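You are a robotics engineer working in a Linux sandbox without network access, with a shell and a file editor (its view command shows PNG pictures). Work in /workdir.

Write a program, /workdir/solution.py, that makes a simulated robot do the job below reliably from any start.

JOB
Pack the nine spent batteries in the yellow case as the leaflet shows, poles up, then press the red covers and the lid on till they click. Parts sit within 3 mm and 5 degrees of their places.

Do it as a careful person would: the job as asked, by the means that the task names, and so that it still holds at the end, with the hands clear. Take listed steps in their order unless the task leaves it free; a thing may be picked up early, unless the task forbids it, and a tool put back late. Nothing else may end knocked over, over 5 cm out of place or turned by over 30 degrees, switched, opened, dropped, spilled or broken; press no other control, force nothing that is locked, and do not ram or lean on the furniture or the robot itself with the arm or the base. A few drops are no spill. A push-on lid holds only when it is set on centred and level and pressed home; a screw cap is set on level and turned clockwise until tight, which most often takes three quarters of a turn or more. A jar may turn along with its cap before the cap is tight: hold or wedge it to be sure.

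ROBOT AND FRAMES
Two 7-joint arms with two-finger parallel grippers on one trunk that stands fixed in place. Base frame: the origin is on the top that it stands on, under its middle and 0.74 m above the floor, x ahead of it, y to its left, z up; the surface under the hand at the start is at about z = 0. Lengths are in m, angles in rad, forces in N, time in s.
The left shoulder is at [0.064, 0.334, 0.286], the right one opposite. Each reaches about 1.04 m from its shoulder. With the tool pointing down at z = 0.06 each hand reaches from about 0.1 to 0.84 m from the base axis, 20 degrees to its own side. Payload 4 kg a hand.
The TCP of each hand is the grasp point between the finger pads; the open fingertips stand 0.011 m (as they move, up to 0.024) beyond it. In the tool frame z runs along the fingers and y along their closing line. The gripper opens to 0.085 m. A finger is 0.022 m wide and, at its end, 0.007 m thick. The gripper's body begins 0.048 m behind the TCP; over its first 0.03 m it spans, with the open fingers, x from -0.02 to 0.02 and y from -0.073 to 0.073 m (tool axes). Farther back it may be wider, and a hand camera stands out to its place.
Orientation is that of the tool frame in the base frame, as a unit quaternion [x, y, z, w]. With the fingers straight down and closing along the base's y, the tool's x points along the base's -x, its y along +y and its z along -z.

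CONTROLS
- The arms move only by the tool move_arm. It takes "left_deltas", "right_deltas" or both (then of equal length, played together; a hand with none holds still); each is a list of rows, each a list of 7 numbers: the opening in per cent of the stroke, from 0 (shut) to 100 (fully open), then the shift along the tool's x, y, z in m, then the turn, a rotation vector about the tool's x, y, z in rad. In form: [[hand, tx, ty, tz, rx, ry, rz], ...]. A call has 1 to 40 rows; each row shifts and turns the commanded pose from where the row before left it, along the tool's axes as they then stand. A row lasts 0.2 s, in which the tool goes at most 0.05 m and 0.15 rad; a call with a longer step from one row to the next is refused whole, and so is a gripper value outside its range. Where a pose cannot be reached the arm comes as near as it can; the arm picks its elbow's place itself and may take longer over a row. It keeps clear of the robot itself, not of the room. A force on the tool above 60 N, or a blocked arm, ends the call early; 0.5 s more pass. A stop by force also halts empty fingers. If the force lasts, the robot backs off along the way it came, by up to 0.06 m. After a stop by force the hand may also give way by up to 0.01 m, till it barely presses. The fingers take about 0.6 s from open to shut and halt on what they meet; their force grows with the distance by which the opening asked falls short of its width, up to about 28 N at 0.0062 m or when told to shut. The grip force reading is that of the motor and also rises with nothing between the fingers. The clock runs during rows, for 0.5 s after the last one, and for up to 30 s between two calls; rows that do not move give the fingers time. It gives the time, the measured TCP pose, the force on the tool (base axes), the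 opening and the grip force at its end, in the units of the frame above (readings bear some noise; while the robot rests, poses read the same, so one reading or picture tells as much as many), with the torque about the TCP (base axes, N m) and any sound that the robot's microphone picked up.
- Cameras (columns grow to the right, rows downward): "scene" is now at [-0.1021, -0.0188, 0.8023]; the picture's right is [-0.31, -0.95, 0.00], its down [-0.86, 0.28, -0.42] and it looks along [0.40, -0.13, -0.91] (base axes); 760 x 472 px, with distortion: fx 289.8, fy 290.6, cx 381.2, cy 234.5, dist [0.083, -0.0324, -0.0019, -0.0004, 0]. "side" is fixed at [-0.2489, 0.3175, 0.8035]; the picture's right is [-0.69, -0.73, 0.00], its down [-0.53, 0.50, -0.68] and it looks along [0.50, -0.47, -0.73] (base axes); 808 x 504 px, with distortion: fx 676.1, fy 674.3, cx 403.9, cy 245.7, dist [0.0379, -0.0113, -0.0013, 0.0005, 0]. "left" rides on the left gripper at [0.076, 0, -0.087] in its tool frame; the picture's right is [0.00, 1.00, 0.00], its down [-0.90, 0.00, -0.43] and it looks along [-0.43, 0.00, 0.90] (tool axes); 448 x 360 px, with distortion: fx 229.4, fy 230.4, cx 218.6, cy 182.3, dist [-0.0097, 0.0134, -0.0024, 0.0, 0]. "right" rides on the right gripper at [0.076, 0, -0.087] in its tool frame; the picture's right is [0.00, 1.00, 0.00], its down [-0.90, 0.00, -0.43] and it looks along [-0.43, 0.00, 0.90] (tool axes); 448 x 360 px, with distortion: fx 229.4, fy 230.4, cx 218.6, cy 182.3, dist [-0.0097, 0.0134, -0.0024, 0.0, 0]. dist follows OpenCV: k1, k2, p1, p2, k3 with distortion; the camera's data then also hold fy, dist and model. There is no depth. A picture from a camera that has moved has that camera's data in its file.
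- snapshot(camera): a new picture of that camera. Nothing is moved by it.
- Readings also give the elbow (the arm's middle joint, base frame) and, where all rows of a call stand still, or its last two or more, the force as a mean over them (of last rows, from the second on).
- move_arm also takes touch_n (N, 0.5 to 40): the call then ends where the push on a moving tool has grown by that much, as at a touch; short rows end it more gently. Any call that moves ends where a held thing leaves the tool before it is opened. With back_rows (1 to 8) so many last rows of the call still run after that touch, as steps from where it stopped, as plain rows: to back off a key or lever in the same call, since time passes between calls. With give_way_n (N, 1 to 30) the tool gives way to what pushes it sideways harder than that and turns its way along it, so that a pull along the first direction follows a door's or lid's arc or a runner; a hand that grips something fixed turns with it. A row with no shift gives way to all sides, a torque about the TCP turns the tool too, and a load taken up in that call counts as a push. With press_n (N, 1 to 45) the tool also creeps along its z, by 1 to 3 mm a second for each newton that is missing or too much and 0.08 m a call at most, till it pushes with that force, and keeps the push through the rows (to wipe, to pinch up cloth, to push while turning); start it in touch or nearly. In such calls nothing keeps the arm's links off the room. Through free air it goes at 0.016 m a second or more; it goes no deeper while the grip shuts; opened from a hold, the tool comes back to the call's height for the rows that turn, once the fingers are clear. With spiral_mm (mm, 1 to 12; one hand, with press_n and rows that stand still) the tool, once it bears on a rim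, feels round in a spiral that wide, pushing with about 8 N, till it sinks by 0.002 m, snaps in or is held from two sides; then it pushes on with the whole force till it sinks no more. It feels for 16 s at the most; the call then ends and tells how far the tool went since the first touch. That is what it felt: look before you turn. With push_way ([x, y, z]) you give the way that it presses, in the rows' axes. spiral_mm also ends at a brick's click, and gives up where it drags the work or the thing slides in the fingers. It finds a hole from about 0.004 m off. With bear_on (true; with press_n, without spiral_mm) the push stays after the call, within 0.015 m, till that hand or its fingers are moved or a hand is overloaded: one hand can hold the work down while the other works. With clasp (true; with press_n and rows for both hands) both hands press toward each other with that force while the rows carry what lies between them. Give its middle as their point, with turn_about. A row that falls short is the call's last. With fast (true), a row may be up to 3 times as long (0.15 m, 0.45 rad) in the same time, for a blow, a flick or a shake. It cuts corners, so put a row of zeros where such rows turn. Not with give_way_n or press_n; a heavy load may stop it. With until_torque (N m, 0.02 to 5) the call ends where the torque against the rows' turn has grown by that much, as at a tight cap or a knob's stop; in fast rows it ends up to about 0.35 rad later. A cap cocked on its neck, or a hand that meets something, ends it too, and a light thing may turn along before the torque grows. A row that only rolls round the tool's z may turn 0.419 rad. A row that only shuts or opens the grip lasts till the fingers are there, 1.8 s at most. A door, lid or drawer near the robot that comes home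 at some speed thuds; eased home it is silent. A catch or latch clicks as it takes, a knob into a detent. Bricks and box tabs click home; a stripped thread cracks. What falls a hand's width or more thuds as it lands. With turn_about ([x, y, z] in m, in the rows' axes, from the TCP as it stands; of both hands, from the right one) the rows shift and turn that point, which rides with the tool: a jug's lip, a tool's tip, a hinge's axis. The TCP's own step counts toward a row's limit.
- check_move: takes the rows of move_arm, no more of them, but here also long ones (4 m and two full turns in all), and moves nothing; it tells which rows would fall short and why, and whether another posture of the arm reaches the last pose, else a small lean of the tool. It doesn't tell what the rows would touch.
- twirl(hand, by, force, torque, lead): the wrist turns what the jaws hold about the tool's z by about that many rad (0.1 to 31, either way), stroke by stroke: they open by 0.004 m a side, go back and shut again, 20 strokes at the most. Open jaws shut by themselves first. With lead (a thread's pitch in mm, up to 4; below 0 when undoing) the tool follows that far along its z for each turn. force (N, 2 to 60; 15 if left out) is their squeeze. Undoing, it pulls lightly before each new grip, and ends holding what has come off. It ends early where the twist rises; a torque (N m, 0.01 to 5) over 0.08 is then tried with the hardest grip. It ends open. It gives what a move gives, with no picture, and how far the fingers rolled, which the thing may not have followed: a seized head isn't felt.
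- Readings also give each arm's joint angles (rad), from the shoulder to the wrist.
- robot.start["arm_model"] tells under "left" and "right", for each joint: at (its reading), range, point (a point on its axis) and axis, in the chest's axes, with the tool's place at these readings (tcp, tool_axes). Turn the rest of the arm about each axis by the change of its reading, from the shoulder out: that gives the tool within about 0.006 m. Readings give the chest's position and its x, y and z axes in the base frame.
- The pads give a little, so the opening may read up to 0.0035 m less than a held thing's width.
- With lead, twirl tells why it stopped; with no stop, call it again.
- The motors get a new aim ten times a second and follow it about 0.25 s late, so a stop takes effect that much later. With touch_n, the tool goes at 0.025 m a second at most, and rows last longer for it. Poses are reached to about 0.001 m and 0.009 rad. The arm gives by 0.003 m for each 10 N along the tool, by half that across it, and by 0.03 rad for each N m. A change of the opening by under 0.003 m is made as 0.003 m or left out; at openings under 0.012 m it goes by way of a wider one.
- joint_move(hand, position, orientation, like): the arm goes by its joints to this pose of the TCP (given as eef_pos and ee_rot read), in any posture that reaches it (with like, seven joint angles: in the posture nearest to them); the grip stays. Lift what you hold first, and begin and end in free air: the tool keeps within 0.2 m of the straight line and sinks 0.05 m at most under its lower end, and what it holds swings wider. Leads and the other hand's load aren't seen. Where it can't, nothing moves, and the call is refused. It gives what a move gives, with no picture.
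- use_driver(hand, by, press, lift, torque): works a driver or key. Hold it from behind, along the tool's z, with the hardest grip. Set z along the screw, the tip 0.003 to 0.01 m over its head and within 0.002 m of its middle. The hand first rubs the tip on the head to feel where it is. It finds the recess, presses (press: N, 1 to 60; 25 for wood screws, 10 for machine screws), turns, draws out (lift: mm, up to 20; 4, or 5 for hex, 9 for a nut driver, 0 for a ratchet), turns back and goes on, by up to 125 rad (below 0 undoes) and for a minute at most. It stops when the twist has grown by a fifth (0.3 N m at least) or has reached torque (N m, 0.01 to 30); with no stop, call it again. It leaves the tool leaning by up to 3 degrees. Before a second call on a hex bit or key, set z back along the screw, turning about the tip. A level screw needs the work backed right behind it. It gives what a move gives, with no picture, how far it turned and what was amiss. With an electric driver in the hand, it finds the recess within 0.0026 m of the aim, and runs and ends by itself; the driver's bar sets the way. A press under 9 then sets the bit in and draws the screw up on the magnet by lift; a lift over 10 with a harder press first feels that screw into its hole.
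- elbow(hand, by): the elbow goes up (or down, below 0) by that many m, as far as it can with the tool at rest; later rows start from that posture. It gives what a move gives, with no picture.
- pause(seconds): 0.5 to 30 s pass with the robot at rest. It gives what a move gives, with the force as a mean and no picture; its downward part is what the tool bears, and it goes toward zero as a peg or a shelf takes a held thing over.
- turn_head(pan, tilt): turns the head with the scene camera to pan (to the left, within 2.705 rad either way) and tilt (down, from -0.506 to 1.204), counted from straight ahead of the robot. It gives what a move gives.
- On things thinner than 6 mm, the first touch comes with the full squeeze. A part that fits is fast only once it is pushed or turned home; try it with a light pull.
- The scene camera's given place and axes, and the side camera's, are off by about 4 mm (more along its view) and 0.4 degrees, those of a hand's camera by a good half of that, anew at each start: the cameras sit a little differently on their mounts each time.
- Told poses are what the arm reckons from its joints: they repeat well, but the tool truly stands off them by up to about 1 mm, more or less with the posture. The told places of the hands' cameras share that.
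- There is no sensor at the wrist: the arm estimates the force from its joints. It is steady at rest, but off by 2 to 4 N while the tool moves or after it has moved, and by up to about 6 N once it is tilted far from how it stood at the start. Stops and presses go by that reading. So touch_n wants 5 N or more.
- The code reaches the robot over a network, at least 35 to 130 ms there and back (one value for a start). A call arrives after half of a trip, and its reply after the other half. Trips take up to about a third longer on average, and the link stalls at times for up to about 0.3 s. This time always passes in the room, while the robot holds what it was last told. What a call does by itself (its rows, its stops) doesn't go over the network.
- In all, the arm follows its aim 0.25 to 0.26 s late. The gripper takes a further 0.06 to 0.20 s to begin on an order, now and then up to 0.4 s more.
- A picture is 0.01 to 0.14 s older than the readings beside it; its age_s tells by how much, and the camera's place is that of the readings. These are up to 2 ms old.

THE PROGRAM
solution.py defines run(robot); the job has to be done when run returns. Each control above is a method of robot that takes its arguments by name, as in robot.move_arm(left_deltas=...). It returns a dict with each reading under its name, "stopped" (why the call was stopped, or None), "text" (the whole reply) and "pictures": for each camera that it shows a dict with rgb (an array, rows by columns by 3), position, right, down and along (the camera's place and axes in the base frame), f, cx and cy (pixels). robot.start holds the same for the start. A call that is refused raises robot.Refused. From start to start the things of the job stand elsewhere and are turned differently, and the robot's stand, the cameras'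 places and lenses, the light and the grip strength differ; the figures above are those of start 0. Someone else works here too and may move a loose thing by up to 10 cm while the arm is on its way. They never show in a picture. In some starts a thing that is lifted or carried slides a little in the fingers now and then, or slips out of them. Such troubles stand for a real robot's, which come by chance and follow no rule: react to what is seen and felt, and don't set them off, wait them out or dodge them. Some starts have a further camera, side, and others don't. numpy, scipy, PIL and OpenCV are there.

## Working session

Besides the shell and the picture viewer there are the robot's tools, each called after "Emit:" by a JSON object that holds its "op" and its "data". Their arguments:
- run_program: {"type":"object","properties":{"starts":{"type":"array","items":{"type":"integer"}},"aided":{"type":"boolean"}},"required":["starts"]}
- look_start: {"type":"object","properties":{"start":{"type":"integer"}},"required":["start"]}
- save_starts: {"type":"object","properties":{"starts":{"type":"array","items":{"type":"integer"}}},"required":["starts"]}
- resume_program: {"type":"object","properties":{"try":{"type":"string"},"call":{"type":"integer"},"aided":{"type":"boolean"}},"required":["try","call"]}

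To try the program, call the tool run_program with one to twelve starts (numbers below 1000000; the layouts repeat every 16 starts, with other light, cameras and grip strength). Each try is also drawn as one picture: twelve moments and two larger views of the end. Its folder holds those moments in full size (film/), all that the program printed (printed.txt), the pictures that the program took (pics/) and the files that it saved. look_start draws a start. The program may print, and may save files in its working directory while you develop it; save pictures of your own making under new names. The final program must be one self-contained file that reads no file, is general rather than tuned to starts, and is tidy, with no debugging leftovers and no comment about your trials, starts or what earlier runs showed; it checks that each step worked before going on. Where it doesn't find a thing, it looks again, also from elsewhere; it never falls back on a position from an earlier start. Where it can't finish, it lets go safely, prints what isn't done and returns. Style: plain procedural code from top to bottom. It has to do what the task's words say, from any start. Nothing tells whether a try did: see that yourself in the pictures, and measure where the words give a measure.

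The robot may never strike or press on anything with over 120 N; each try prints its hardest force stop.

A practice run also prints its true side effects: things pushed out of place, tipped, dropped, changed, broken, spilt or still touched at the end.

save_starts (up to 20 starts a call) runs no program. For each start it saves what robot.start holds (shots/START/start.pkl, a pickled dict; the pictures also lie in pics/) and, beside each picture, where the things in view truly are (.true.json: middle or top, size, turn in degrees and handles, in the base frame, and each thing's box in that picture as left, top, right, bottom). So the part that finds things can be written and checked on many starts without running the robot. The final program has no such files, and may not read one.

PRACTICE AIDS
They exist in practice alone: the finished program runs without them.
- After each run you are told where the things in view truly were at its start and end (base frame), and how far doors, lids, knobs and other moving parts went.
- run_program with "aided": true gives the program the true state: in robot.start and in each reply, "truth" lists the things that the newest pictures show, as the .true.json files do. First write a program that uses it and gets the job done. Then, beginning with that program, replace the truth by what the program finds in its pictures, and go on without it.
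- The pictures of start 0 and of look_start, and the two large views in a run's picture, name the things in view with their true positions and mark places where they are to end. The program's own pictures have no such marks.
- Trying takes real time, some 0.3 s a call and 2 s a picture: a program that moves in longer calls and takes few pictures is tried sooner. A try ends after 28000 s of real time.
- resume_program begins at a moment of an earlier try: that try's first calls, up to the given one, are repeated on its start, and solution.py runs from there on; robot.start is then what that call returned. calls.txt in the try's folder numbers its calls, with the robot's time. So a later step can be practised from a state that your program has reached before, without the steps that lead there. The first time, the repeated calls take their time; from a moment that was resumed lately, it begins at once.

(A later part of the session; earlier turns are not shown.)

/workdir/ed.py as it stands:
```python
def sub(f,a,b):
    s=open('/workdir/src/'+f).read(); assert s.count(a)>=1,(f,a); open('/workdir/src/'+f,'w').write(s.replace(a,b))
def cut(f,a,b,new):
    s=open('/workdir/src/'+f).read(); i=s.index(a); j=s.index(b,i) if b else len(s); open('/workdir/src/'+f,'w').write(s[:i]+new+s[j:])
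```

```bash
cd /workdir && cat src/sight.py; cat spy.py; cat rep.sh ev.sh
```

```text
# ---------------------------------------------------------------- pictures

def ramp(values, low, high):
    return np.clip((values - low) / (high - low), 0, 1)


def blurred(image, sigma):
    return cv2.GaussianBlur(image, (0, 0), sigma)


def colour_maps(rgb):
    """How much each pixel looks like each colour, judged against the wood of the table."""
    soft = blurred(rgb, 0.7) + 6
    r, b, light = np.log(soft[..., 0] / soft[..., 1]), np.log(soft[..., 2] / soft[..., 1]), soft.mean(2)
    brown = (r > 0.1) & (r < 0.5) & (b < -0.17) & (b > -0.6)
    if brown.mean() > 0.02:
        r, b = r - np.median(r[brown]) + 0.27, b - np.median(b[brown]) - 0.34
    wood = ramp(np.hypot(r - 0.27, b + 0.34), 0.25, 0.15)
    level = np.median(light[brown]) if brown.any() else np.median(light)
    sums = blurred(cv2.resize(np.dstack([wood * light, wood]), None, fx=0.125, fy=0.125, interpolation=cv2.INTER_AREA), 3)
    shade = light / cv2.resize((sums[..., 0] + 0.01 * level) / (sums[..., 1] + 0.01), light.shape[::-1])
    grey = ramp(np.hypot(r, b - 0.03), 0.32, 0.18)
    silver = grey * ramp(shade, 0.6, 0.9)
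    disc, square = cv2.getStructuringElement(cv2.MORPH_ELLIPSE, (19, 19)), np.ones((61, 61), np.uint8)
    red, glow = ramp(r, 0.5, 0.75) * ramp(b, -0.55, -0.35), np.maximum(soft[..., 0] - soft[..., 1], 1)
    sunken = ramp(cv2.morphologyEx(glow, cv2.MORPH_CLOSE, square) / glow, 1.15, 1.4)
    return {'wood': wood, 'red': red, 'hollow': red * sunken,
            'yellow': ramp(b, -0.55, -0.75) * ramp(r, -0.1, 0.05) * ramp(r, 0.6, 0.45),
            'blue': ramp(b - 0.5 * r, 0.15, 0.3), 'green': ramp(-r - 0.3 * b, 0.12, 0.3) * ramp(b, -0.1, -0.3),
            'silver': silver, 'metal': silver, 'slate': grey * ramp(shade, 1.1, 0.8), 'dull': np.maximum(grey, ramp(shade, 0.95, 0.7)),
            'spot': grey * ramp(light / cv2.morphologyEx(light, cv2.MORPH_OPEN, disc), 1.25, 1.7),
            'hole': ramp(cv2.morphologyEx(light, cv2.MORPH_CLOSE, square) / light, 1.2, 1.6)}


def make_view(camera, picture):
    """A picture freed from the lens's distortion, with its colours and the camera's told pose."""
    lens = np.array([[picture['f'], 0, picture['cx']], [0, picture.get('fy', picture['f']), picture['cy']], [0, 0, 1]], float)
    size = picture['rgb'].shape[1::-1]
    u, v = cv2.initUndistortRectifyMap(lens, np.array(picture.get('dist', np.zeros(5)), float), None, lens, size, cv2.CV_32FC1)
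    rgb = cv2.remap(picture['rgb'], u, v, cv2.INTER_CUBIC, borderMode=cv2.BORDER_REPLICATE).astype(np.float32)
    axes = Rotation.from_matrix(np.stack([picture['right'], picture['down'], picture['along']], 1)).as_matrix()
    view = SimpleNamespace(camera=camera, lens=lens, rgb=rgb, colour=colour_maps(rgb), told=(np.array(picture['position'], float), axes),
                           framed=(u > 1) & (v > 1) & (u < size[0] - 2) & (v < size[1] - 2))
    set_mount(view)
    return view


def set_mount(view):
    """Corrects the told pose of the camera by what is known of its mount."""
    place, axes = view.told
    error = S.mount[view.camera]
    view.place = place + (axes @ error[:3] if view.camera in HANDS else error[:3])
    view.axes = axes @ Rotation.from_rotvec(error[3:]).as_matrix()


def project(view, points):
    local = (points - view.place) @ view.axes
    return local[..., :2] / np.maximum(local[..., 2:], 0.001) * np.diag(view.lens)[:2] + view.lens[:2, 2]


def at_height(view, pixels, height):
    """Where the rays through pixels meet a level plane."""
    flat = (np.asarray(pixels) - view.lens[:2, 2]) / np.diag(view.lens)[:2]
    rays = flat @ view.axes[:, :2].T + view.axes[:, 2]
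    return view.place + rays * (height - view.place[2]) / np.minimum(rays[..., 2:], -0.001)


def sample(image, pixels):
    """The image's values at rows of pixels; zero outside it."""
    grid = np.clip(pixels, -9, 9999).astype(np.float32).reshape(-1, pixels.shape[-2], 2)
    return cv2.remap(image.astype(np.float32, copy=False), grid, None, cv2.INTER_LINEAR).reshape(pixels.shape[:-1] + image.shape[2:])


def paint(mask, view, points):
    """Marks the outline of those points that lie before the camera."""
    ahead = points[(points - view.place) @ view.axes[:, 2] > (0.015 if view.camera in HANDS else 0.1)]
    if len(ahead) > 2:
        cv2.fillConvexPoly(mask, cv2.convexHull(np.round(project(view, ahead)).astype(np.int32)), 1)


def paint_solids(mask, view, solids):
    round_about = np.c_[circle(1, corners=12), np.zeros(12)]
    lattice = np.array(list(product((-1, 1), np.linspace(-1, 1, 5), np.linspace(-1, 1, 5))))
    for solid in solids:
        points = (lattice[:, None] * solid[3:6] + solid[6] * round_about).reshape(-1, 3)
        paint(mask, view, points @ solid[7:].reshape(3, 3).T + solid[:3])
    return mask


def hide_robot(view):
    """Notes where the robot and the leaflets stand in the picture."""
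    mask = paint_solids((~view.framed).astype(np.uint8), view, [solid for solid in trunk_solids() if solid[2] < 0.7] + S.leaflets)
    for hand in HANDS:
        balls = hand_balls(S.now[hand + '_width'])
        centres, radii = robot_balls(hand, joints(hand), balls)
        place, axes = tool_pose(hand)
        centres[0, -len(balls):] = place + balls[:, :3] @ axes.T
        for centre, radius in zip(centres[0], radii):
            if np.linalg.norm(centre - view.place) > radius + 0.01:
                side = unit(np.cross(centre - view.place, [0.01, 0.6, 0.8]))
                paint(mask, view, centre + circle(radius, corners=12) @ [side, np.cross(side, unit(centre - view.place))])
    view.hidden = cv2.dilate(mask, np.ones((7, 7), np.uint8))


# ---------------------------------------------------------------- what the things look like

def circle(radius, x=0.0, y=0.0, corners=24):
    angles = np.arange(corners) * 2 * np.pi / corners
    return np.c_[x + radius * np.cos(angles), y + radius * np.sin(angles)]


def rectangle(half_x, half_y, x=0.0, y=0.0):
    return np.array([(1, 1), (-1, 1), (-1, -1), (1, -1)]) * [half_x, half_y] + [x, y]


def level_face(outline, z, colour):
    return np.c_[outline, np.full(len(outline), z)], colour


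def drum(outline, levels, bands, bottom, top):
    """The faces of an upright body: corners and colour of each. A band's colours take turns round it."""
    rings = [level_face(outline, z, None)[0] for z in levels]
    return [(rings[0][::-1], bottom), (rings[-1], top)] + [
        (np.array([low[i - 1], low[i], high[i], high[i - 1]]), colours[i % len(colours)])
        for low, high, colours in zip(rings, rings[1:], bands) for i in range(len(outline))]


def faces_of(kind):
    x, y, z = HALF[kind]
    if kind in CELLS:
        return drum(circle(x), [-z, 0.53 * z, z - 0.0015], [[SEED_COLOURS[kind][0]], ['silver']], 'metal', 'metal')
    if kind == 'block':
        return (drum(rectangle(x, y), [-z, -0.012, z - 0.003], [['dull', 'yellow'], ['dull']], 'slate', 'slate')
                + [level_face(circle(0.0035, side * 0.0064, 0, 8), z - 0.0005, 'spot') for side in (-1, 1)])
    if kind == 'cover':
        return drum(rectangle(x, y), [-z, z], [['red']], 'red', 'red')
    if kind == 'lid':
        return drum(rectangle(0.035, 0.008), [z - 0.02, z], [['yellow']], 'yellow', 'yellow')
    top = MOUTH['block'] - z
    return ([level_face(rectangle(0.1135, 0.0535), top, 'slate')] + drum(rectangle(x, y), [-z, 0], [['yellow']], None, None)[2:]
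            + [level_face(circle(HALF[cell][0] + 0.001, *place), top, 'hole') for cell in CELLS for place in PLACES[cell]]
            + [level_face(rectangle(0.0138, 0.0093, *place), top, 'hole') for place in PLACES['block']])


def make_model(kind):
    """Points along the edges of a thing's faces and points on them, in its own frame, with their colours."""
    faces = [(corners, colour, np.cross(corners, np.roll(corners, -1, 0)).sum(0) / 2) for corners, colour in faces_of(kind)]
    across = {(*end, *start): face for face in faces for start, end in zip(face[0], np.roll(face[0], -1, 0))}
    spacing = 0.005 if kind == 'case' else 0.002
    weights = np.array([np.linalg.norm(area) * {'spot': 6, 'hole': 2}.get(colour, 1) for _, colour, area in faces])
    rng, edges, patches = np.random.default_rng(0), [], []
    for (corners, colour, area), count in zip(faces, np.ceil(140 * weights / weights.sum()).astype(int)):
        for start, end in zip(corners, np.roll(corners, -1, 0)):
            neighbour = across.get((*start, *end))
            beyond = neighbour[2] if neighbour and neighbour[1] == colour else -area
            steps = int(np.ceil(np.linalg.norm(end - start) / spacing))
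            if kind != 'case' or colour != 'yellow':
                edges += [(start + (i + 0.5) / steps * (end - start), (end - start) / steps, unit(area), beyond, colour) for i in range(steps)]
        for along, out in zip((np.arange(count) + rng.random()) / count * len(corners), rng.uniform(0.1, 0.8, count) ** 0.5):
            rim = corners[int(along) - 1] + along % 1 * (corners[int(along)] - corners[int(along) - 1])
            patches.append((corners.mean(0) + out * (rim - corners.mean(0)), unit(area), colour))
    return SimpleNamespace(edges=[np.array(column) for column in zip(*edges)], patches=[np.array(column) for column in zip(*patches)])


def colour_at(view, colours, pixels):
    """How well the picture shows each row's colour at that row's pixels."""
    shown = np.zeros(pixels.shape[:-1], np.float32)
    for colour in set(colours):
        shown[colours == colour] = sample(view.colour[colour], pixels[colours == colour])
    return shown


def colour_match(views, kind, places, axes):
    """For each pose, how well the pictures' colours fit a thing there, and how much of it is in sight.

    With a tipped part, a colour that ought to show and does not counts against the whole.
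    """
    points, normals, colours = S.models[kind].patches
    fitting = seen = facing = 0
    for view in views:
        eyes = np.einsum('mi,mij->mj', view.place - places, axes)
        weights = np.maximum(unit(eyes[None] - points[:, None]) @ normals[:, :, None], 0)[..., 0]
        pixels = project(view, (points @ axes.transpose(0, 2, 1) + places[:, None]).transpose(1, 0, 2))
        shown = weights * sample(1 - view.hidden, pixels)
        fitting, seen, facing = fitting + shown * colour_at(view, colours, pixels), seen + shown, facing + weights.sum(0)
    groups = np.array([colours == colour for colour in set(colours) - {'metal', 'spot', 'slate', 'hole'}], float)
    grace = 0.015 * seen.sum(0) + 1e-6
    weakest = np.where(axes[:, 2, 2] > 0.97, 1, ((groups @ fitting + grace) / (groups @ seen + grace)).min(0))
    overall = fitting.sum(0) / (seen.sum(0) + (0.01 if kind == 'case' else 0.05) * facing)
    return overall * ramp(weakest, -0.25, 0.6), seen.sum(0) / facing


# ---------------------------------------------------------------- fitting edges

def twists(pivot, shifts, turns):
    """Rows of shift and turn about the base frame's origin, for shifts along and turns about the given axes."""
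    return np.array([(*shift, 0, 0, 0) for shift in shifts] + [(*np.cross(pivot, turn), *turn) for turn in turns])


def twist_thing(thing, twist):
    thing.place = thing.place + twist[:3] + np.cross(twist[3:], thing.place)
    thing.axes = Rotation.from_rotvec(twist[3:]).as_matrix() @ thing.axes


def edge_profiles(view, thing, freedoms, reach):
    """For each edge point in sight: how much of an edge lies at each half pixel across it, and how each freedom moves it."""
    points, tangents, normals, beyond, colours = S.models[thing.kind].edges
    eyes = unit((view.place - thing.place) @ thing.axes - points)
    points, tangents = points @ thing.axes.T + thing.place, tangents @ thing.axes.T
    pixels = project(view, points)
    along = project(view, points + tangents) - pixels
    used = ((eyes * normals).sum(1) > 0) & ((eyes * beyond).sum(1) <= 0) & (sample(1 - view.hidden, pixels) > 0.9)
    if used.sum() < 8:
        return np.zeros((0, 4 * reach + 1)), np.zeros((0, len(freedoms))), np.zeros(0)
    points, pixels, along, colours = points[used], pixels[used], along[used], colours[used]
    outward = unit(along)[:, ::-1] * [-1, 1]
    grid = pixels[:, None] + np.arange(-2 * reach - 3, 2 * reach + 4)[:, None] / 2 * outward[:, None]
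    rgb = sum(sample(view.rgb, grid + side * unit(along)[:, None]) for side in (-0.8, 0, 0.8)) / 3
    step = rgb[:, 4:-2] + rgb[:, 5:-1] - rgb[:, 2:-4] - rgb[:, 1:-5]
    contrast = np.linalg.norm(step - 0.5 * step.mean(2, keepdims=True), axis=2) / (rgb.mean((1, 2))[:, None] + 20)
    shown = colour_at(view, colours, grid)
    gate = cv2.blur(shown[:, :-6] * (1 - 0.7 * shown[:, 6:]), (3, 1))
    moved = points + 1e-5 * (freedoms[:, None, :3] + np.cross(freedoms[:, None, 3:], points))
    slopes = ((project(view, moved) - pixels) * outward).sum(2).T * 1e5
    return np.minimum(1.5 * gate, 1) * contrast / (contrast + 0.12), slopes, np.minimum(np.linalg.norm(along, axis=1), 3) / 3


def best_step(profiles, slopes, weights, spread):
    """The step within about spread that lays the model's edges best on the picture's, and the mean edge found then."""
    middle, rows = profiles.shape[1] // 2, np.arange(len(profiles))
    padded = np.pad(profiles, ((0, 0), (1, 1)))

    def found(steps):
        return padded[rows, np.clip(np.round(2 * steps @ slopes.T).astype(int) + middle + 1, 0, 2 * middle + 2)] @ weights

    rng = np.random.default_rng(0)
    best = np.zeros((1, len(spread)))
    for scale in (1, 0.7, 0.5, 0.3, 0.2, 0.1):
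        tries = np.vstack([best, best[rng.integers(len(best), size=300)] + scale * spread * rng.normal(size=(300, len(spread)))])
        best = tries[np.argsort(0.3 * ((tries / spread) ** 2).sum(1) - found(tries))[:8]]
    step, offsets = best[0], np.arange(-middle, middle + 1) / 2
    for _ in range(6):
        near = profiles ** 6 * np.exp(-0.5 * (offsets - (slopes @ step)[:, None]) ** 2 / 1.2 ** 2) + 1e-12
        peak = near @ offsets / near.sum(1)
        trust = weights * near.max(1) ** (1 / 3) / (1 + ((peak - slopes @ step) / 0.6) ** 2) / 0.7 ** 2
        step = np.linalg.solve(slopes.T * trust @ slopes + np.diag(spread ** -2.0), slopes.T @ (trust * peak))
    return step, found(step[None])[0] / (weights.sum() + 2)


def fit(views, thing, freedoms, spread):
    """Moves a thing within its freedoms till its edges lie on the pictures'; tells how well they do."""
    match = 0.0
    for reach in (6, 3):
        profiles, slopes, weights = map(np.concatenate, zip(*[edge_profiles(view, thing, freedoms, reach) for view in views]))
        if not len(profiles):
            return 0.0
        step, match = best_step(profiles, slopes, weights, np.array(spread))
        twist_thing(thing, step @ freedoms)
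    return match


def on_table(thing):
    """The freedoms of a thing that rests on a level top."""
    return twists(thing.place, np.eye(3)[:2], np.eye(3)[2:])


def calibrate(views):
    """Fits the case and the mounts of the hands' cameras to all the views at once."""
    spread = np.array([0.008, 0.008, 0.03] + ([0.003] * 3 + [0.005] * 3) * 2)
    for reach in (10, 5, 3, 3):
        measured = []
        for view in views:
            freedoms = np.zeros((15, 6))
            freedoms[:3] = on_table(S.case)
            freedoms[3 + 6 * HANDS.index(view.camera):][:6] = -twists(view.place, view.axes.T, view.axes.T)
            measured.append(edge_profiles(view, S.case, freedoms, reach))
        step, match = best_step(*map(np.concatenate, zip(*measured)), spread)
        twist_thing(S.case, step[:3] @ on_table(S.case))
        for hand, change in zip(HANDS, step[3:].reshape(2, 6)):
            S.mount[hand] = S.mount[hand] + change
        for view in views:
            set_mount(view)
    return match
import pickle,time,traceback,copy,builtins
np.set_printoptions(precision=3,suppress=True,linewidth=200)
NAMES={'large round battery':'large cell','medium round battery':'medium cell','block battery':'block','pole cover':'cover','battery case lid':'lid','battery case':'case'}
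LOG=[];REPLIES=[];OUT=open('out.txt','w');DEPTH=[0];TRUTH=[[]]
def log(*a): OUT.write(' '.join(map(str,a)).replace("the force on the tool changed by as much as was asked; the commanded pose now lies on the row's line, as far along as the tool got",'touch')+'\n'); OUT.flush()
class Spy:
    def __init__(s,r): s.r=r; s.start=r.start; s.Refused=r.Refused; s.n=0
    def __getattr__(s,name):
        def call(**k):
            s.n+=1
            try: r=getattr(s.r,name)(**k)
            except s.r.Refused as e: log('REFUSED',name,e,joints(k.get('hand','left')),np.array(k.get('like',0))); REPLIES.append((name,None)); raise
            REPLIES.append((name,{a:v for a,v in r.items() if a not in('pictures','truth','text') or name=='snapshot'}))
            if name=='snapshot':
                T=r.get('truth',[]); T=T['things'] if isinstance(T,dict) else T; TRUTH[0]=T; cam=k['camera']
                LOG.append((cam,'/'.join(f.name for f in traceback.extract_stack() if f.name in WRAP or f.name=='examine'),r['pictures'][cam],{a:v for a,v in S.now.items() if a not in('pictures','truth','arm_model')},T,
                   dict(things=[slim(t) for t in S.things],held=[slim(t) for t in S.held],mount=copy.deepcopy(S.mount),room=S.room,leaflets=S.leaflets,middle=S.middle,side_wall=getattr(S,'side_wall',0),upset=S.upset,grip=getattr(S,'grip',None),call=s.n)))
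            elif name!='turn_head':
                h=k.get('hand') or ('left' if 'left_deltas' in k else 'right')
                if r['stopped'] or r.get('heard') or 'spiral_mm' in k: log(' '*DEPTH[0],'  #',s.n,name,'SPIRAL' if 'spiral_mm' in k else '',h[0],np.array(r[h+'_eef_pos'])*1e3,'F',r[h+'_force'],'w',r[h+'_width'],r['stopped'] or '',r.get('heard') or '')
            return r
        return call
def slim(t):
    t=copy.copy(t); t.view=None; return t
def brief(a):
    if isinstance(a,SimpleNamespace):
        if hasattr(a,'kind'): return f'{a.kind}{a.place*1e3//1}up{a.axes[2,2]:.0f}'
        if hasattr(a,'take'): return f'plan({a.hand} lean {np.degrees(np.arccos(-a.take.axes[2,2].clip(-1,1))):.0f} cost {a.cost:.1f})'
        return 'ns'
    if isinstance(a,list): return f'[{len(a)}]'
    return '' if callable(a) or (isinstance(a,np.ndarray) and a.size>3) or isinstance(a,dict) else str(a)
def err(t):
    c=[x for x in TRUTH[0] if NAMES.get(x['name'])==t.kind]
    if not c: return 'notruth'
    x=min(c,key=lambda x:np.linalg.norm(x['centre']-t.place)); d=(x['centre']-t.place)*1e3
    return f"err{d.round(1)} tilt{x['tilt']}"+('' if t.kind in CELLS else f" yaw{(x['yaw']-np.degrees(np.arctan2(t.axes[1,0],t.axes[0,0]))+90)%180-90:.0f}")
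WRAP='study_room search overview parts_to_take look_at find_case_again pack take close_in set_down put_back relay sink press_home insert finish calibrate find_dropped search_afresh leave_packed'.split()
def wrap(name):
    f=globals()[name]
    def g(*a,**k):
        log(' '*DEPTH[0]+name,*map(brief,a),'#',S.robot.n,'cpu',round(time.process_time())); DEPTH[0]+=1
        try: r=f(*a,**k)
        finally: DEPTH[0]-=1
        if r is False or name=='calibrate' or (r is None and name in('take','look_at')): log(' '*DEPTH[0]+name,'->',r)
        return r
    globals()[name]=g
for n in WRAP: wrap(n)
_look,_notice,_travel,_check,_run=look,notice,travel,check_case,run
def notice(view):
    before=[(t,t.doubted,t.place) for t in S.things]; _notice(view); p=' '*DEPTH[0]+f'  pic{len(LOG)-1}'
    for t in S.things:
        b=[x for x in before if x[0] is t]
        if not b: log(p,'NEW',brief(t),f'm{t.match:.2f} d{t.distance:.2f}','?'*bool(t.doubted),err(t))
        elif t.doubted and not b[0][1]: log(p,'DOUBT',brief(t),err(t))
        elif np.linalg.norm(t.place-b[0][2])>.003: log(p,'SHIFT',brief(t),(t.place-b[0][2])*1e3,err(t))
    for t,_,_ in before:
        if not any(t is x for x in S.things): log(p,'GONE',brief(t),err(t))
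    for t in S.held:
        if TRUTH[0]: log(p,'held',err(t),'case',err(S.case))
_examine,_top=examine,shows_top
def examine(t):
    before=list(S.things); _examine(t); new=[x for x in S.things if not any(x is b for b in before)]
    log(' '*DEPTH[0],f'examine pic{len(LOG)-1}',brief(t),f'm{t.match:.2f}','->',*([f'{brief(x)} m{x.match:.2f} {err(x)}' for x in new] or ['REJECTED',err(t)]))
def shows_top(view,t):
    r=_top(view,t)
    if not r: log(' '*DEPTH[0],f'NOTOP pic{len(LOG)-1}',brief(t),err(t))
    return r
def travel(hand,goal):
    r=_travel(hand,goal)
    if not r: log(' '*DEPTH[0],'NO TRAVEL',hand,joints(hand),goal)
    return r
def check_case(view):
    p=S.case.place; r=_check(view)
    if not r or np.linalg.norm(p-S.case.place)>.0015: log(' '*DEPTH[0],'CASE',r,(S.case.place-p)*1e3)
    return r
def run(robot):
    spy=Spy(robot)
    try: _run(spy)
    except Exception: log(traceback.format_exc()); print(traceback.format_exc()[-120:])
    finally:
        log('END calls',spy.n,'time',S.now['time_s'],'cpu',round(time.process_time()))
        pickle.dump((LOG,{k:v for k,v in robot.start.items() if k!='pictures'}|{'replies':REPLIES,'f':robot.start['pictures']['scene']['f']}),open('log.pkl','wb'))
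#!/bin/bash
# short report of the newest batch (or given prefix)
n=${1:-$(ls runs | tail -1 | cut -c1-3)}
for d in runs/${n}_*; do echo "== $d $(tail -1 $d/out.txt) spirals $(grep -c SPIRAL $d/out.txt) looks $(grep -c ' look_at \[' $d/out.txt) $(cat $d/printed.txt | head -3 | cut -c1-200)"
grep -E "NOTOP|examine|DROP|NO TRAVEL|CASE|False|None|relay|put_back|press_home|left the tool|Error|above|blocked|REFUSED" $d/out.txt | sed "s/  */ /g; s/^ //; s/\.\([] ]\)/\1/g" | grep -v "take -> None" | cut -c1-130 | head -${2:-12}; done
#!/bin/bash
# events of one run
grep -n -v -E "held err|look_at \[|SHIFT|parts_to_take|leave_packed|sink |insert plan|take -> None|: touch|hand\): touch|overview|^pack|  search|set_down| snap| click" runs/$1/out.txt | sed -n '/DROP\|left the tool\|False\|relay/,$p' | sed "s/  */ /g; s/stopped in row . (.* hand)//; s/\.\([] ]\)/\1/g; s/large cell/D/g; s/medium cell/C/g" | awk '/ take /{t=$0; next} /close_in .*lean [012]/{next} {print}' | cut -c1-140
```

```bash
cd /workdir && cat src/kin.py; ls runs | tail -30
```

```text
# ---------------------------------------------------------------- kinematics

def unit(vectors):
    return vectors / np.maximum(np.linalg.norm(vectors, axis=-1, keepdims=True), 1e-12)


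def turn_z(angle):
    c, s = np.cos(angle), np.sin(angle)
    return np.array([[c, -s, 0.0], [s, c, 0.0], [0.0, 0.0, 1.0]])


def turn_y(angle):
    c, s = np.cos(angle), np.sin(angle)
    return np.array([[c, 0.0, s], [0.0, 1.0, 0.0], [-s, 0.0, c]])


def tool_axes(yaw, lean=0.0):
    """Tool pointing down, its camera looking toward yaw; lean swings the fingertips that way."""
    return turn_z(yaw) @ turn_y(-lean) @ np.diag([-1.0, 1.0, -1.0])


def forward(hand, q):
    """Joint points, joint axes, TCP and tool axes for each row of joint angles."""
    model = S.arm[hand]
    q = np.atleast_2d(q)
    rot, shift = np.tile(np.eye(3), (len(q), 1, 1)), np.tile(S.chest, (len(q), 1))
    points, axes = [], []
    for i in range(7):
        point, axis = model['point'][i], model['axis'][i] / np.linalg.norm(model['axis'][i])
        points.append(rot @ point + shift)
        axes.append(rot @ axis)
        cross = np.cross(np.eye(3), axis)
        angle = (q[:, i] - model['at'][i])[:, None, None]
        rot = rot @ (np.eye(3) + np.sin(angle) * cross + (1 - np.cos(angle)) * (cross @ cross))
        shift = points[-1] - rot @ point
    return np.stack(points, 1), np.stack(axes, 1), rot @ model['tcp'] + shift, rot @ model['tool_axes'].T


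def inverse(hand, q, place, axes, rounds=6):
    """Least-motion steps from each row of q to its tool pose. Gives the angles and which arrived."""
    q = np.array(np.atleast_2d(q), float)
    for i in range(rounds + 1):
        points, joint_axes, tcp, tool = forward(hand, q)
        miss = np.hstack([place - tcp, Rotation.from_matrix(axes @ tool.transpose(0, 2, 1)).as_rotvec()])
        if i == rounds:
            return q, (np.abs(miss) * [1, 1, 1, 0.3, 0.3, 0.3]).max(1) < 0.0006
        jacobian = np.concatenate([np.cross(joint_axes, tcp[:, None] - points), joint_axes], 2)
        gram = jacobian.transpose(0, 2, 1) @ jacobian + 1e-5 * np.eye(6)
        step = (jacobian @ np.linalg.solve(gram, miss[..., None]))[..., 0]
        q += step / np.maximum(1.0, np.abs(step).max(1, keepdims=True) / 0.3)


def postures(hand, place, axes):
    """Joint angles with the elbow swung to several sides for each tool pose, and the pose each belongs to."""
    points, hinge, tcp, tool = (value[0] for value in forward(hand, np.zeros(7)))
    upper, fore = points[3, 2] - points[1, 2], points[5, 2] - points[3, 2]
    index = np.repeat(np.arange(len(place)), len(SWIVELS) * 2)
    swivel, flip = np.tile(np.array(list(product(SWIVELS, (1, -1)))), (len(place), 1)).T
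    span = place[index] - axes[index, :, 2] * (tcp[2] - points[5, 2]) - [points[0, 0], points[0, 1], points[1, 2]]
    length = np.linalg.norm(span, axis=1, keepdims=True)
    side = unit(np.cross(span, [0, 0, 1.0]))
    outward = np.cos(swivel)[:, None] * np.cross(side, span / length) + np.sin(swivel)[:, None] * side
    along = np.clip((length ** 2 + upper ** 2 - fore ** 2) / (2 * length), -upper, upper - 0.001)
    elbow = along * span / length + np.sqrt(upper ** 2 - along ** 2) * outward
    rot, q = np.tile(np.eye(3), (len(index), 1, 1)), np.zeros((len(index), 7))
    for i, aim, sign in ((0, elbow, flip), (2, span - elbow, flip ** 2), (4, axes[index, :, 2], flip ** 2)):
        aim = unit(np.einsum('nji,nj->ni', rot, aim))
        bends_to = sign[:, None] * np.cross(hinge[i + 1], [0, 0, 1.0])
        q[:, i] = np.arctan2(np.cross(bends_to, aim) @ hinge[i], (bends_to * aim).sum(1))
        q[:, i + 1] = sign * np.arccos(np.clip(aim[:, 2], -1, 1))
        for k in (i, i + 1):
            rot = rot @ Rotation.from_rotvec(q[:, k, None] * unit(hinge[k])).as_matrix()
    wanted = np.einsum('nji,nj->ni', rot, axes[index, :, 0])
    q[:, 6] = np.arctan2(np.cross(tool[:, 0], wanted) @ hinge[6], wanted @ tool[:, 0])
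    keep = (np.abs(q[:, 2]) < 1.9) & (length[:, 0] < upper + fore) & (limit_room(hand, q) > -0.1)
    if not keep.any():
        return q[keep], index[keep]
    q, arrived = inverse(hand, q[keep], place[index[keep]], axes[index[keep]], 4)
    return q[arrived], index[keep][arrived]


def limit_room(hand, q):
    """How far each posture stays from the joints' ends, from the stretched arm and from the straight wrist."""
    low, high = S.arm[hand]['range'].T
    return np.min([(q - low).min(1), (high - q).min(1), q[:, 3] - 0.3, q[:, 5] - 0.05], 0)


# ---------------------------------------------------------------- the robot's shape

def tip_reach(opening):
    """How far the fingertips stand beyond the TCP."""
    return np.sqrt(0.0575 ** 2 - (opening / 2 - 0.0057) ** 2) - 0.0333


def hand_balls(opening):
    """Rows of x, y, z, radius in the tool frame that fill the gripper and its camera."""
    half, tip = opening / 2, tip_reach(opening)
    knuckle = np.array([0.0552 + 0.081 * opening, -0.0635 - 0.28 * opening])
    elbow = np.array([half + 0.0255, tip - 0.051])
    balls = [(0, 0, -0.115, 0.04), (0, 0, -0.145, 0.04), (0.082, 0, -0.1, 0.021), (0.05, 0, -0.125, 0.015),
             (-0.046, 0, -0.1, 0.017), (-0.046, 0, -0.125, 0.017)]
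    for side in (-1, 1):
        balls += [(x, side * (half + 0.004), tip - z, 0.0045) for x in (-0.0075, 0.0075) for z in (0.004, 0.014, 0.026)]
        balls += [(0, side * (half + 0.008), tip - 0.04, 0.0135), (0, side * (half + 0.004) * 0.7, -0.05, 0.019),
                  (0, side * 0.012, -0.085, 0.032), (0.058, side * 0.024, -0.165, 0.023)]
        balls += [(0, side * y, z, 0.013) for y, z in np.linspace(elbow - [0.004, 0], knuckle - [0.002, 0], 4)]
    return np.array(balls)


def robot_balls(hand, q, carried):
    """Centres (rows of q, balls, 3) and radii of the moving arm, then of the balls carried on the tool."""
    points, axes, tcp, tool = forward(hand, q)
    centres, radii = [], []
    for first, last, share, hinge, spread, radius in ARM_BALLS:
        middle = points[:, first] + share * (points[:, last] - points[:, first])
        for side in (-spread, spread) if spread else (0.0,):
            centres.append(middle + side * axes[:, hinge])
            radii.append(radius)
    on_tool = tcp[:, None] + carried[:, :3] @ tool.transpose(0, 2, 1)
    return np.concatenate([np.stack(centres, 1), on_tool], 1), np.r_[radii, carried[:, 3]]


def prism(centre, half, radius=0.0, axes=np.eye(3)):
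    """A box of these half sizes, widened by radius along its own x and y."""
    return np.r_[centre, half, radius, np.ravel(axes)]


def gaps(points, solid):
    """Distance from each point to a prism; below zero inside it."""
    local = np.abs((points - solid[:3]) @ solid[7:].reshape(3, 3)) - solid[3:6]
    x, y, z = local[..., 0], local[..., 1], local[..., 2]
    flat = np.hypot(np.maximum(x, 0), np.maximum(y, 0)) + np.minimum(np.maximum(x, y), 0) - solid[6]
    return np.hypot(np.maximum(flat, 0), np.maximum(z, 0)) + np.minimum(np.maximum(flat, z), 0)


def trunk_solids():
    """The arms' bases and the head's post."""
    solids = [prism([0, 0, 0.05], [0, 0, 0.05], 0.05), prism([-0.02, 0, 0.11], [0.085, 0.022, 0.013], 0.008),
              prism([-0.058, 0, 0.46], [0, 0, 0.35], 0.02, turn_y(-0.155)), prism([-0.11, 0, 0.8], [0, 0, 0.05], 0.08)]
    for hand in HANDS:
        foot = S.arm[hand]['point'][0] + S.chest
        solids.append(prism([foot[0] - 0.005, foot[1], 0.13], [0.005, 0, 0.13], 0.047))
    return solids


def arm_solids(hand, q):
    """Three cylinders round an arm."""
    points, _, tcp, _ = forward(hand, q)
    solids = []
    for start, end, radius in ((points[0, 1], points[0, 3], 0.075), (points[0, 3], points[0, 5], 0.065), (points[0, 5], tcp[0], 0.1)):
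        z = unit(end - start)
        x = unit(np.cross(z, [0.6, 0.8, 0.01]))
        half = np.linalg.norm(end - start) / 2 + 0.045
        solids.append(prism((start + end) / 2, [0, 0, half], radius, np.stack([x, np.cross(z, x), z], 1)))
    return solids


def widened(solid, margin):
    return solid + np.r_[0, 0, 0, 0, 0, margin, margin, np.zeros(9)]


def ball_slack(centres, radii, solids):
    """For each set of balls, the least gap to any solid, counted up to 5 cm."""
    least = np.full(len(centres), 0.05)
    low, high = centres.min(0) - radii[:, None], centres.max(0) + radii[:, None]
    middle, extent = (low + high) / 2, np.linalg.norm(high - low, axis=1) / 2
    for solid in solids:
        near = gaps(middle, solid) < extent + 0.05
        if near.any():
            least = np.minimum(least, (gaps(centres[:, near], solid) - radii[near]).min(1))
    return least


def tool_slack(place, axes, carried, solids):
    """The least gap between the balls on the tool and the solids, for each tool pose."""
    return ball_slack(place[:, None] + carried[:, :3] @ axes.transpose(0, 2, 1), carried[:, 3], solids)


def arm_slack(hand, q, carried, solids):
    """The least gap between an arm and the solids or the robot itself, for each posture."""
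    q = np.atleast_2d(q)
    centres, radii = robot_balls(hand, q, carried)
    own = [widened(solid, 0.008) for solid in trunk_solids()] + [widened(solid, 0.02) for solid in arm_solids(other(hand), S.resting[other(hand)])]
    least = np.minimum(ball_slack(centres[:, 2:], radii[2:], solids), ball_slack(centres[:, 6:], radii[6:], own))
    on_tool = slice(len(radii) - len(carried), None)
    to_shoulder = np.linalg.norm(centres[:, on_tool, None] - centres[:, None, :7], axis=3) - radii[on_tool, None] - radii[:7]
    return np.minimum(least, to_shoulder.min((1, 2)) - 0.008)
019_start4
020_start0
020_start11
020_start12
020_start14
020_start15
020_start8
021_start15
022_start15
023_start15
024_start15
025_start15
026_start1
026_start10
026_start2
026_start3
026_start5
026_start6
026_start7
026_start9
027_start100
027_start1009
027_start201
027_start302
027_start403
027_start504
027_start605
027_start706
027_start807
027_start908
```

```bash
cd /workdir && grep -n -B3 -A6 "# 358 \|# 365 " runs/027_start100/out.txt | cut -c1-220; cat replay.py; cat t23.py; ls runs/027_start100
```

```text
163- relay cover[ 549. -371.    6.]up1 # 348 cpu 24
164-  take cover[ 549. -371.    6.]up1 [108] # 348 cpu 25
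165-   close_in cover[ 549. -371.    6.]up1 plan(right lean 0 cost 3.4) # 353 cpu 25
166:       # 358 move_arm  r [ 548.4 -370.2   33.9] F [0.1, -1.1, -0.2] w 0.05 stopped in row 5 (right hand): touch 
167-   close_in -> False
168-  take -> None
169- parts_to_take cover # 359 cpu 25
170- relay cover[ 548. -371.    6.]up1 # 359 cpu 25
171-  take cover[ 548. -371.    6.]up1 [92] # 359 cpu 26
172-   close_in cover[ 548. -371.    6.]up1 plan(right lean 0 cost 3.0) # 360 cpu 32
173:       # 365 move_arm  r [ 548.  -370.5   26.7] F [1.7, -0.4, -0.7] w 0.05 stopped in row 6 (right hand): touch 
174-   close_in -> False
175-  take -> None
176- parts_to_take cover # 366 cpu 32
177- relay cover[ 548. -371.    6.]up1 # 366 cpu 32
178-  take cover[ 548. -371.    6.]up1 [92] # 366 cpu 33
179-   close_in cover[ 548. -371.    6.]up1 plan(right lean 0 cost 5.3) # 368 cpu 37
# replay.py run call : reruns solution.py on logged replies up to a call; then STOP is raised and S holds the state
import pickle,glob,sys,os
def replay(run,call,src='/workdir/solution.py'):
    d=sorted(glob.glob(f'/workdir/runs/*{run}'))[-1]; LOG,st=pickle.load(open(d+'/log.pkl','rb')); R=st['replies']
    class Stop(BaseException): pass
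    class Robot:
        class Refused(Exception): pass
        start=dict(st,pictures={'scene':{'f':st['f']}}); n=0
        def __getattr__(s,name):
            def f(**k):
                if s.n>=call or R[s.n][0]!=name:
                    import inspect; G['FRAMES']={x.function:dict(x.frame.f_locals) for x in inspect.stack()}; print('stop at',s.n,name,R[s.n][0]); raise Stop
                s.n+=1
                if R[s.n-1][1] is None: raise Robot.Refused('x')
                return R[s.n-1][1]
            return f
    os.makedirs('/tmp/rp',exist_ok=True); os.chdir('/tmp/rp'); G={}
    exec(compile(open(src).read().replace("pickle.dump((LOG","(lambda *a:0)((LOG"),'sol','exec'),G)
    try: G['run'](Robot())
    except Stop: pass
    os.chdir('/workdir'); return G
exec(open('dev.py').read())
ims=[]
LOG,_=openlog(sys.argv[1])
for pic in map(int,sys.argv[2:]):
    v=getview(LOG[pic]); p=tool_pose(LOG[pic][0])[0]
    t=min([t for t in S.things if t.kind!='case'],key=lambda t:np.linalg.norm((t.place-p)[:2])); c=screened_before(v,t); tr=make_thing(t.kind,t.place,t.axes)
    m=judge([c],tr); col=colour_match([c],t.kind,tr.place[None],tr.axes[None])
    print(pic,t.kind,round(m,2),col,round(tr.distance,2))
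    ims.append(closeup(v,tr,260,str(pic)))
    vv=SimpleNamespace(**vars(v)); vv.rgb=classes(v); ims.append(closeup(vv,tr,260,str(pic),False))
tile(ims,4)
calls.txt
film
film.png
log.pkl
out.txt
pics
printed.txt
solution.py
```

View /workdir/start0/pics/000_side.png

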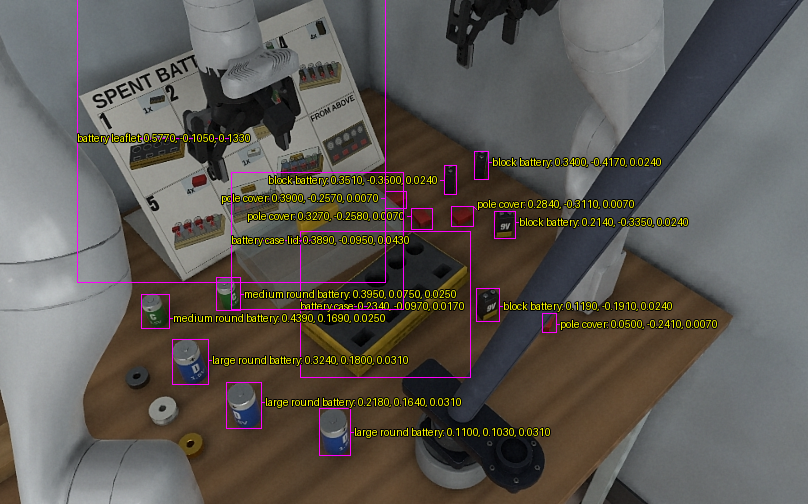

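```bash
cd /workdir && ls runs | head -20; ls runs/001*/pics runs/002*/pics | head -60; ls v | head -50; cat dev.py
```

```text
002_start0
003_start0
004_start1
005_start0
006_start0
007_start0
008_start1
009_start0
010_start0
011_start1
011_start14
011_start2
011_start3
011_start5
011_start9
012_start2
013_start1
013_start2
014_start0
014_start10
runs/002_start0/pics:
000_left.json
000_left.png
000_right.json
000_right.png
000_scene.json
000_scene.png
000_side.json
000_side.png
002_left.json
002_left.png
a.png
b.png
c.png
g0.png
g1.png
o1.txt
o2.txt
rows.pkl
t25.pkl
import pickle,json,glob,sys,time
for f in ('head','kin','plan','motion','sight','find','look','job'): exec(compile(open(f'/workdir/src/{f}.py').read(),f,'exec'))
np.set_printoptions(precision=3,suppress=True,linewidth=200)
NAMES={'large round battery':'large cell','medium round battery':'medium cell','block battery':'block','pole cover':'cover','battery case lid':'lid','battery case':'case'}
S.mount={c:np.zeros(6) for c in('left','right','scene')}
def openlog(run):
    run=sorted(glob.glob(f'/workdir/runs/*{run}'))[-1]
    LOG,st=pickle.load(open(f'{run}/log.pkl','rb'))
    S.arm={h:{k:np.array(v,float) for k,v in m.items()} for h,m in st['arm_model'].items()};S.chest=np.array(st['chest position'])
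    return LOG,st
def tile(ims,cols,out='v/a.png'):
    ims=list(ims)
    while len(ims)%cols: ims.append(ims[0]*0)
    cv2.imwrite(out,np.vstack([np.hstack(ims[i:i+cols]) for i in range(0,len(ims),cols)]).clip(0,255).astype(np.uint8)[:,:,::-1])
PAL={'wood':(120,80,30),'red':(255,0,0),'yellow':(255,255,0),'blue':(0,0,255),'green':(0,255,0),'silver':(120,120,120),'slate':(0,60,90),'spot':(255,0,255)}
def classes(v): return sum(v.colour[k][...,None]*np.array(c) for k,c in PAL.items())
S.models={k:make_model(k) for k in HALF}; S.leaflets=[]
def tthing(t): 
    th=make_thing(NAMES[t['name']],t['centre'],turn_z(np.radians(t['yaw'])))
    if t['foot_top_z'][0]<.002 and t['tilt']<5: th.place[2]=HALF[th.kind][2]
    th.tilt=t['tilt']
    return th
def getview(e):
    import copy
    S.now=e[3]
    if len(e)>5:
        S.__dict__.update(copy.deepcopy(e[5])); S.case=([t for t in S.things if t.kind=='case']+[None])[0]; S.points=np.zeros((2,3)); S.bare=np.zeros(2,bool); S.times_seen=np.zeros(2,int); S.visited={h:[] for h in HANDS}; S.resting={h:PARKED for h in HANDS}; S.opening={h:S.now[h+'_width'] for h in HANDS}; S.working=e[0]; S.looks=[]; S.dismissed=[]; S.front_edge=-.13; [setattr(t,'examined',getattr(t,'examined',True)) for t in S.things]
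    v=make_view(e[0],e[2]); hide_robot(v); v.truth=[tthing(t) for t in e[4] if t['name'] in NAMES]; v.tag=e[1]; return v
def draw(v,things,sc=2,crop=None,mask=True,tag=None):
    im=cv2.resize((255*(v.rgb.clip(0,255)/255)**.8*(1-.3*v.hidden[...,None]*mask)).astype(np.uint8),None,fx=sc,fy=sc,interpolation=cv2.INTER_CUBIC)
    for th in things:
        points, tangents, normals, beyond, colours = S.models[th.kind].edges
        eyes = unit((v.place - th.place) @ th.axes - points); u=((eyes * normals).sum(1) > 0) & ((eyes * beyond).sum(1) <= 0)
        for p in project(v,points[u]@th.axes.T+th.place): 
            if abs(p).max()<2000: cv2.circle(im,tuple(np.round(((p+.5)*sc-.5)*8).astype(int).tolist()),4,(0,255,255),-1,cv2.LINE_AA,3)
    if crop: im=im[int(crop[1]*sc):int(crop[3]*sc),int(crop[0]*sc):int(crop[2]*sc)].copy()
    cv2.putText(im,v.tag if tag is None else tag,(3,14),0,.5,(255,255,0),1)
    return im
def closeup(v,th,size=230,tag='',outline=True):
    c=project(v,th.place+[0,0,.03*(th.kind=='lid')]); w=v.lens[0,0]*(.06 if th.kind=='lid' else .04)/np.linalg.norm(th.place-v.place)*1.15
    im=draw(v,[th]*outline,3,tag=''); im=cv2.resize(cv2.getRectSubPix(im,(int(6*w),int(6*w)),tuple((c*3+1).clip(0,[1340,1078]).tolist())),(size,size))
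    cv2.putText(im,tag,(3,14),0,.45,(255,255,0),1); return imls: cannot access 'runs/001*/pics': No such file or directory
```

```bash
cd /workdir && ls runs/003_start0 runs/003_start0/pics runs/004_start1/pics pics | head -80; cat e1.py | head -40
```

```text
pics:

runs/003_start0:
calls.txt
film
film.png
pics
printed.txt
solution.py

runs/003_start0/pics:
000_left.json
000_left.png
000_right.json
000_right.png
000_scene.json
000_scene.png
000_side.json
000_side.png
003_left.json
003_left.png
005_left.json
005_left.png
008_left.json
008_left.png
011_left.json
011_left.png
013_left.json
013_left.png
017_left.json
017_left.png
019_left.json
019_left.png
023_left.json
023_left.png
025_left.json
025_left.png
029_left.json
029_left.png
031_left.json
031_left.png
033_left.json
033_left.png
036_left.json
036_left.png
038_left.json
038_left.png
040_left.json
040_left.png
044_right.json
044_right.png
046_right.json
046_right.png
048_right.json
048_right.png
051_right.json
051_right.png
052_side.json
052_side.png
053_scene.json
053_scene.png

runs/004_start1/pics:
000_left.json
000_left.png
000_right.json
000_right.png
000_scene.json
000_scene.png
000_side.json
000_side.png
from ed import *
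sub('sight.py',"""    disc = cv2.getStructuringElement(cv2.MORPH_ELLIPSE, (19, 19))
    return {'wood': wood, 'red': ramp(r, 0.5, 0.75) * ramp(b, -0.55, -0.35),
""","""    disc, square = cv2.getStructuringElement(cv2.MORPH_ELLIPSE, (19, 19)), np.ones((61, 61), np.uint8)
    red, glow = ramp(r, 0.5, 0.75) * ramp(b, -0.55, -0.35), np.maximum(soft[..., 0] - soft[..., 1], 1)
    sunken = ramp(cv2.morphologyEx(glow, cv2.MORPH_CLOSE, square) / glow, 1.15, 1.4)
    return {'wood': wood, 'red': red, 'hollow': red * sunken, 'flat': red * (1 - sunken),
""")
sub('sight.py',"'silver': grey * ramp(shade, 0.6, 0.9), 'white': grey * ramp(shade, 1.3, 1.7),\n            'slate'","'silver': grey * ramp(shade, 0.6, 0.9), 'slate'")
sub('sight.py',"cv2.MORPH_CLOSE, np.ones((61, 61), np.uint8)) / light","cv2.MORPH_CLOSE, square) / light")
sub('sight.py',"return drum(rectangle(x, y), [-z, z], [['red']], 'red', 'red')","return drum(rectangle(x, y), [-z, z], [['red']], 'red', 'flat') + [level_face(rectangle(x - 0.003, y - 0.003)[::-1], -z, 'hollow')]")
sub('sight.py',"{'spot': 6, 'hole': 2}","{'spot': 6, 'hole': 2, 'hollow': 2}")
cut('sight.py','def colour_match','# ------',
'''def colour_match(views, kind, places, axes):
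    """For each pose, how well the pictures' colours fit a thing there, and how much of it is in sight."""
    points, normals, colours = S.models[kind].patches
    fitting = seen = facing = 0
    for view in views:
        eyes = np.einsum('mi,mij->mj', view.place - places, axes)
        weights = np.maximum(unit(eyes[None] - points[:, None]) @ normals[:, :, None], 0)[..., 0]
        pixels = project(view, (points @ axes.transpose(0, 2, 1) + places[:, None]).transpose(1, 0, 2))
        shown = weights * sample(1 - view.hidden, pixels)
        fitting, seen, facing = fitting + (shown * colour_at(view, colours, pixels)).sum(0), seen + shown.sum(0), facing + weights.sum(0)
    return fitting / (seen + (0.01 if kind == 'case' else 0.05) * facing), seen / facing


''')
sub('sight.py',"def edge_profiles(view, thing, freedoms, reach, hidden):","def edge_profiles(view, thing, freedoms, reach):")
sub('sight.py',"(sample(1 - hidden, pixels) > 0.9)","(sample(1 - view.hidden, pixels) > 0.9)")
cut('sight.py','def fit(','def on_table',
'''def fit(views, thing, freedoms, spread):
    """Moves a thing within its freedoms till its edges lie on the pictures'; tells how well they do."""
    match = 0.0
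    for reach in (6, 3):
        profiles, slopes, weights = map(np.concatenate, zip(*[edge_profiles(view, thing, freedoms, reach) for view in views]))
        if not len(profiles):
            return 0.0
        step, match = best_step(profiles, slopes, weights, np.array(spread))
        twist_thing(thing, step @ freedoms)
    return match
```

```bash
cd /workdir && python3 -c "
import cv2,glob,numpy as np
fs=sorted(glob.glob('runs/003_start0/pics/0*_left.png'))+sorted(glob.glob('runs/003_start0/pics/0*_right.png'))
ims=[cv2.resize(cv2.imread(f),(299,240)) for f in fs]
for i,f in zip(ims,fs): cv2.putText(i,f[-14:],(3,14),0,.5,(0,255,255),1)
while len(ims)%5: ims.append(ims[0]*0)
cv2.imwrite('v/a.png',np.vstack([np.hstack(ims[i:i+5]) for i in range(0,len(ims),5)]))
"
```

```text
(no output)
```

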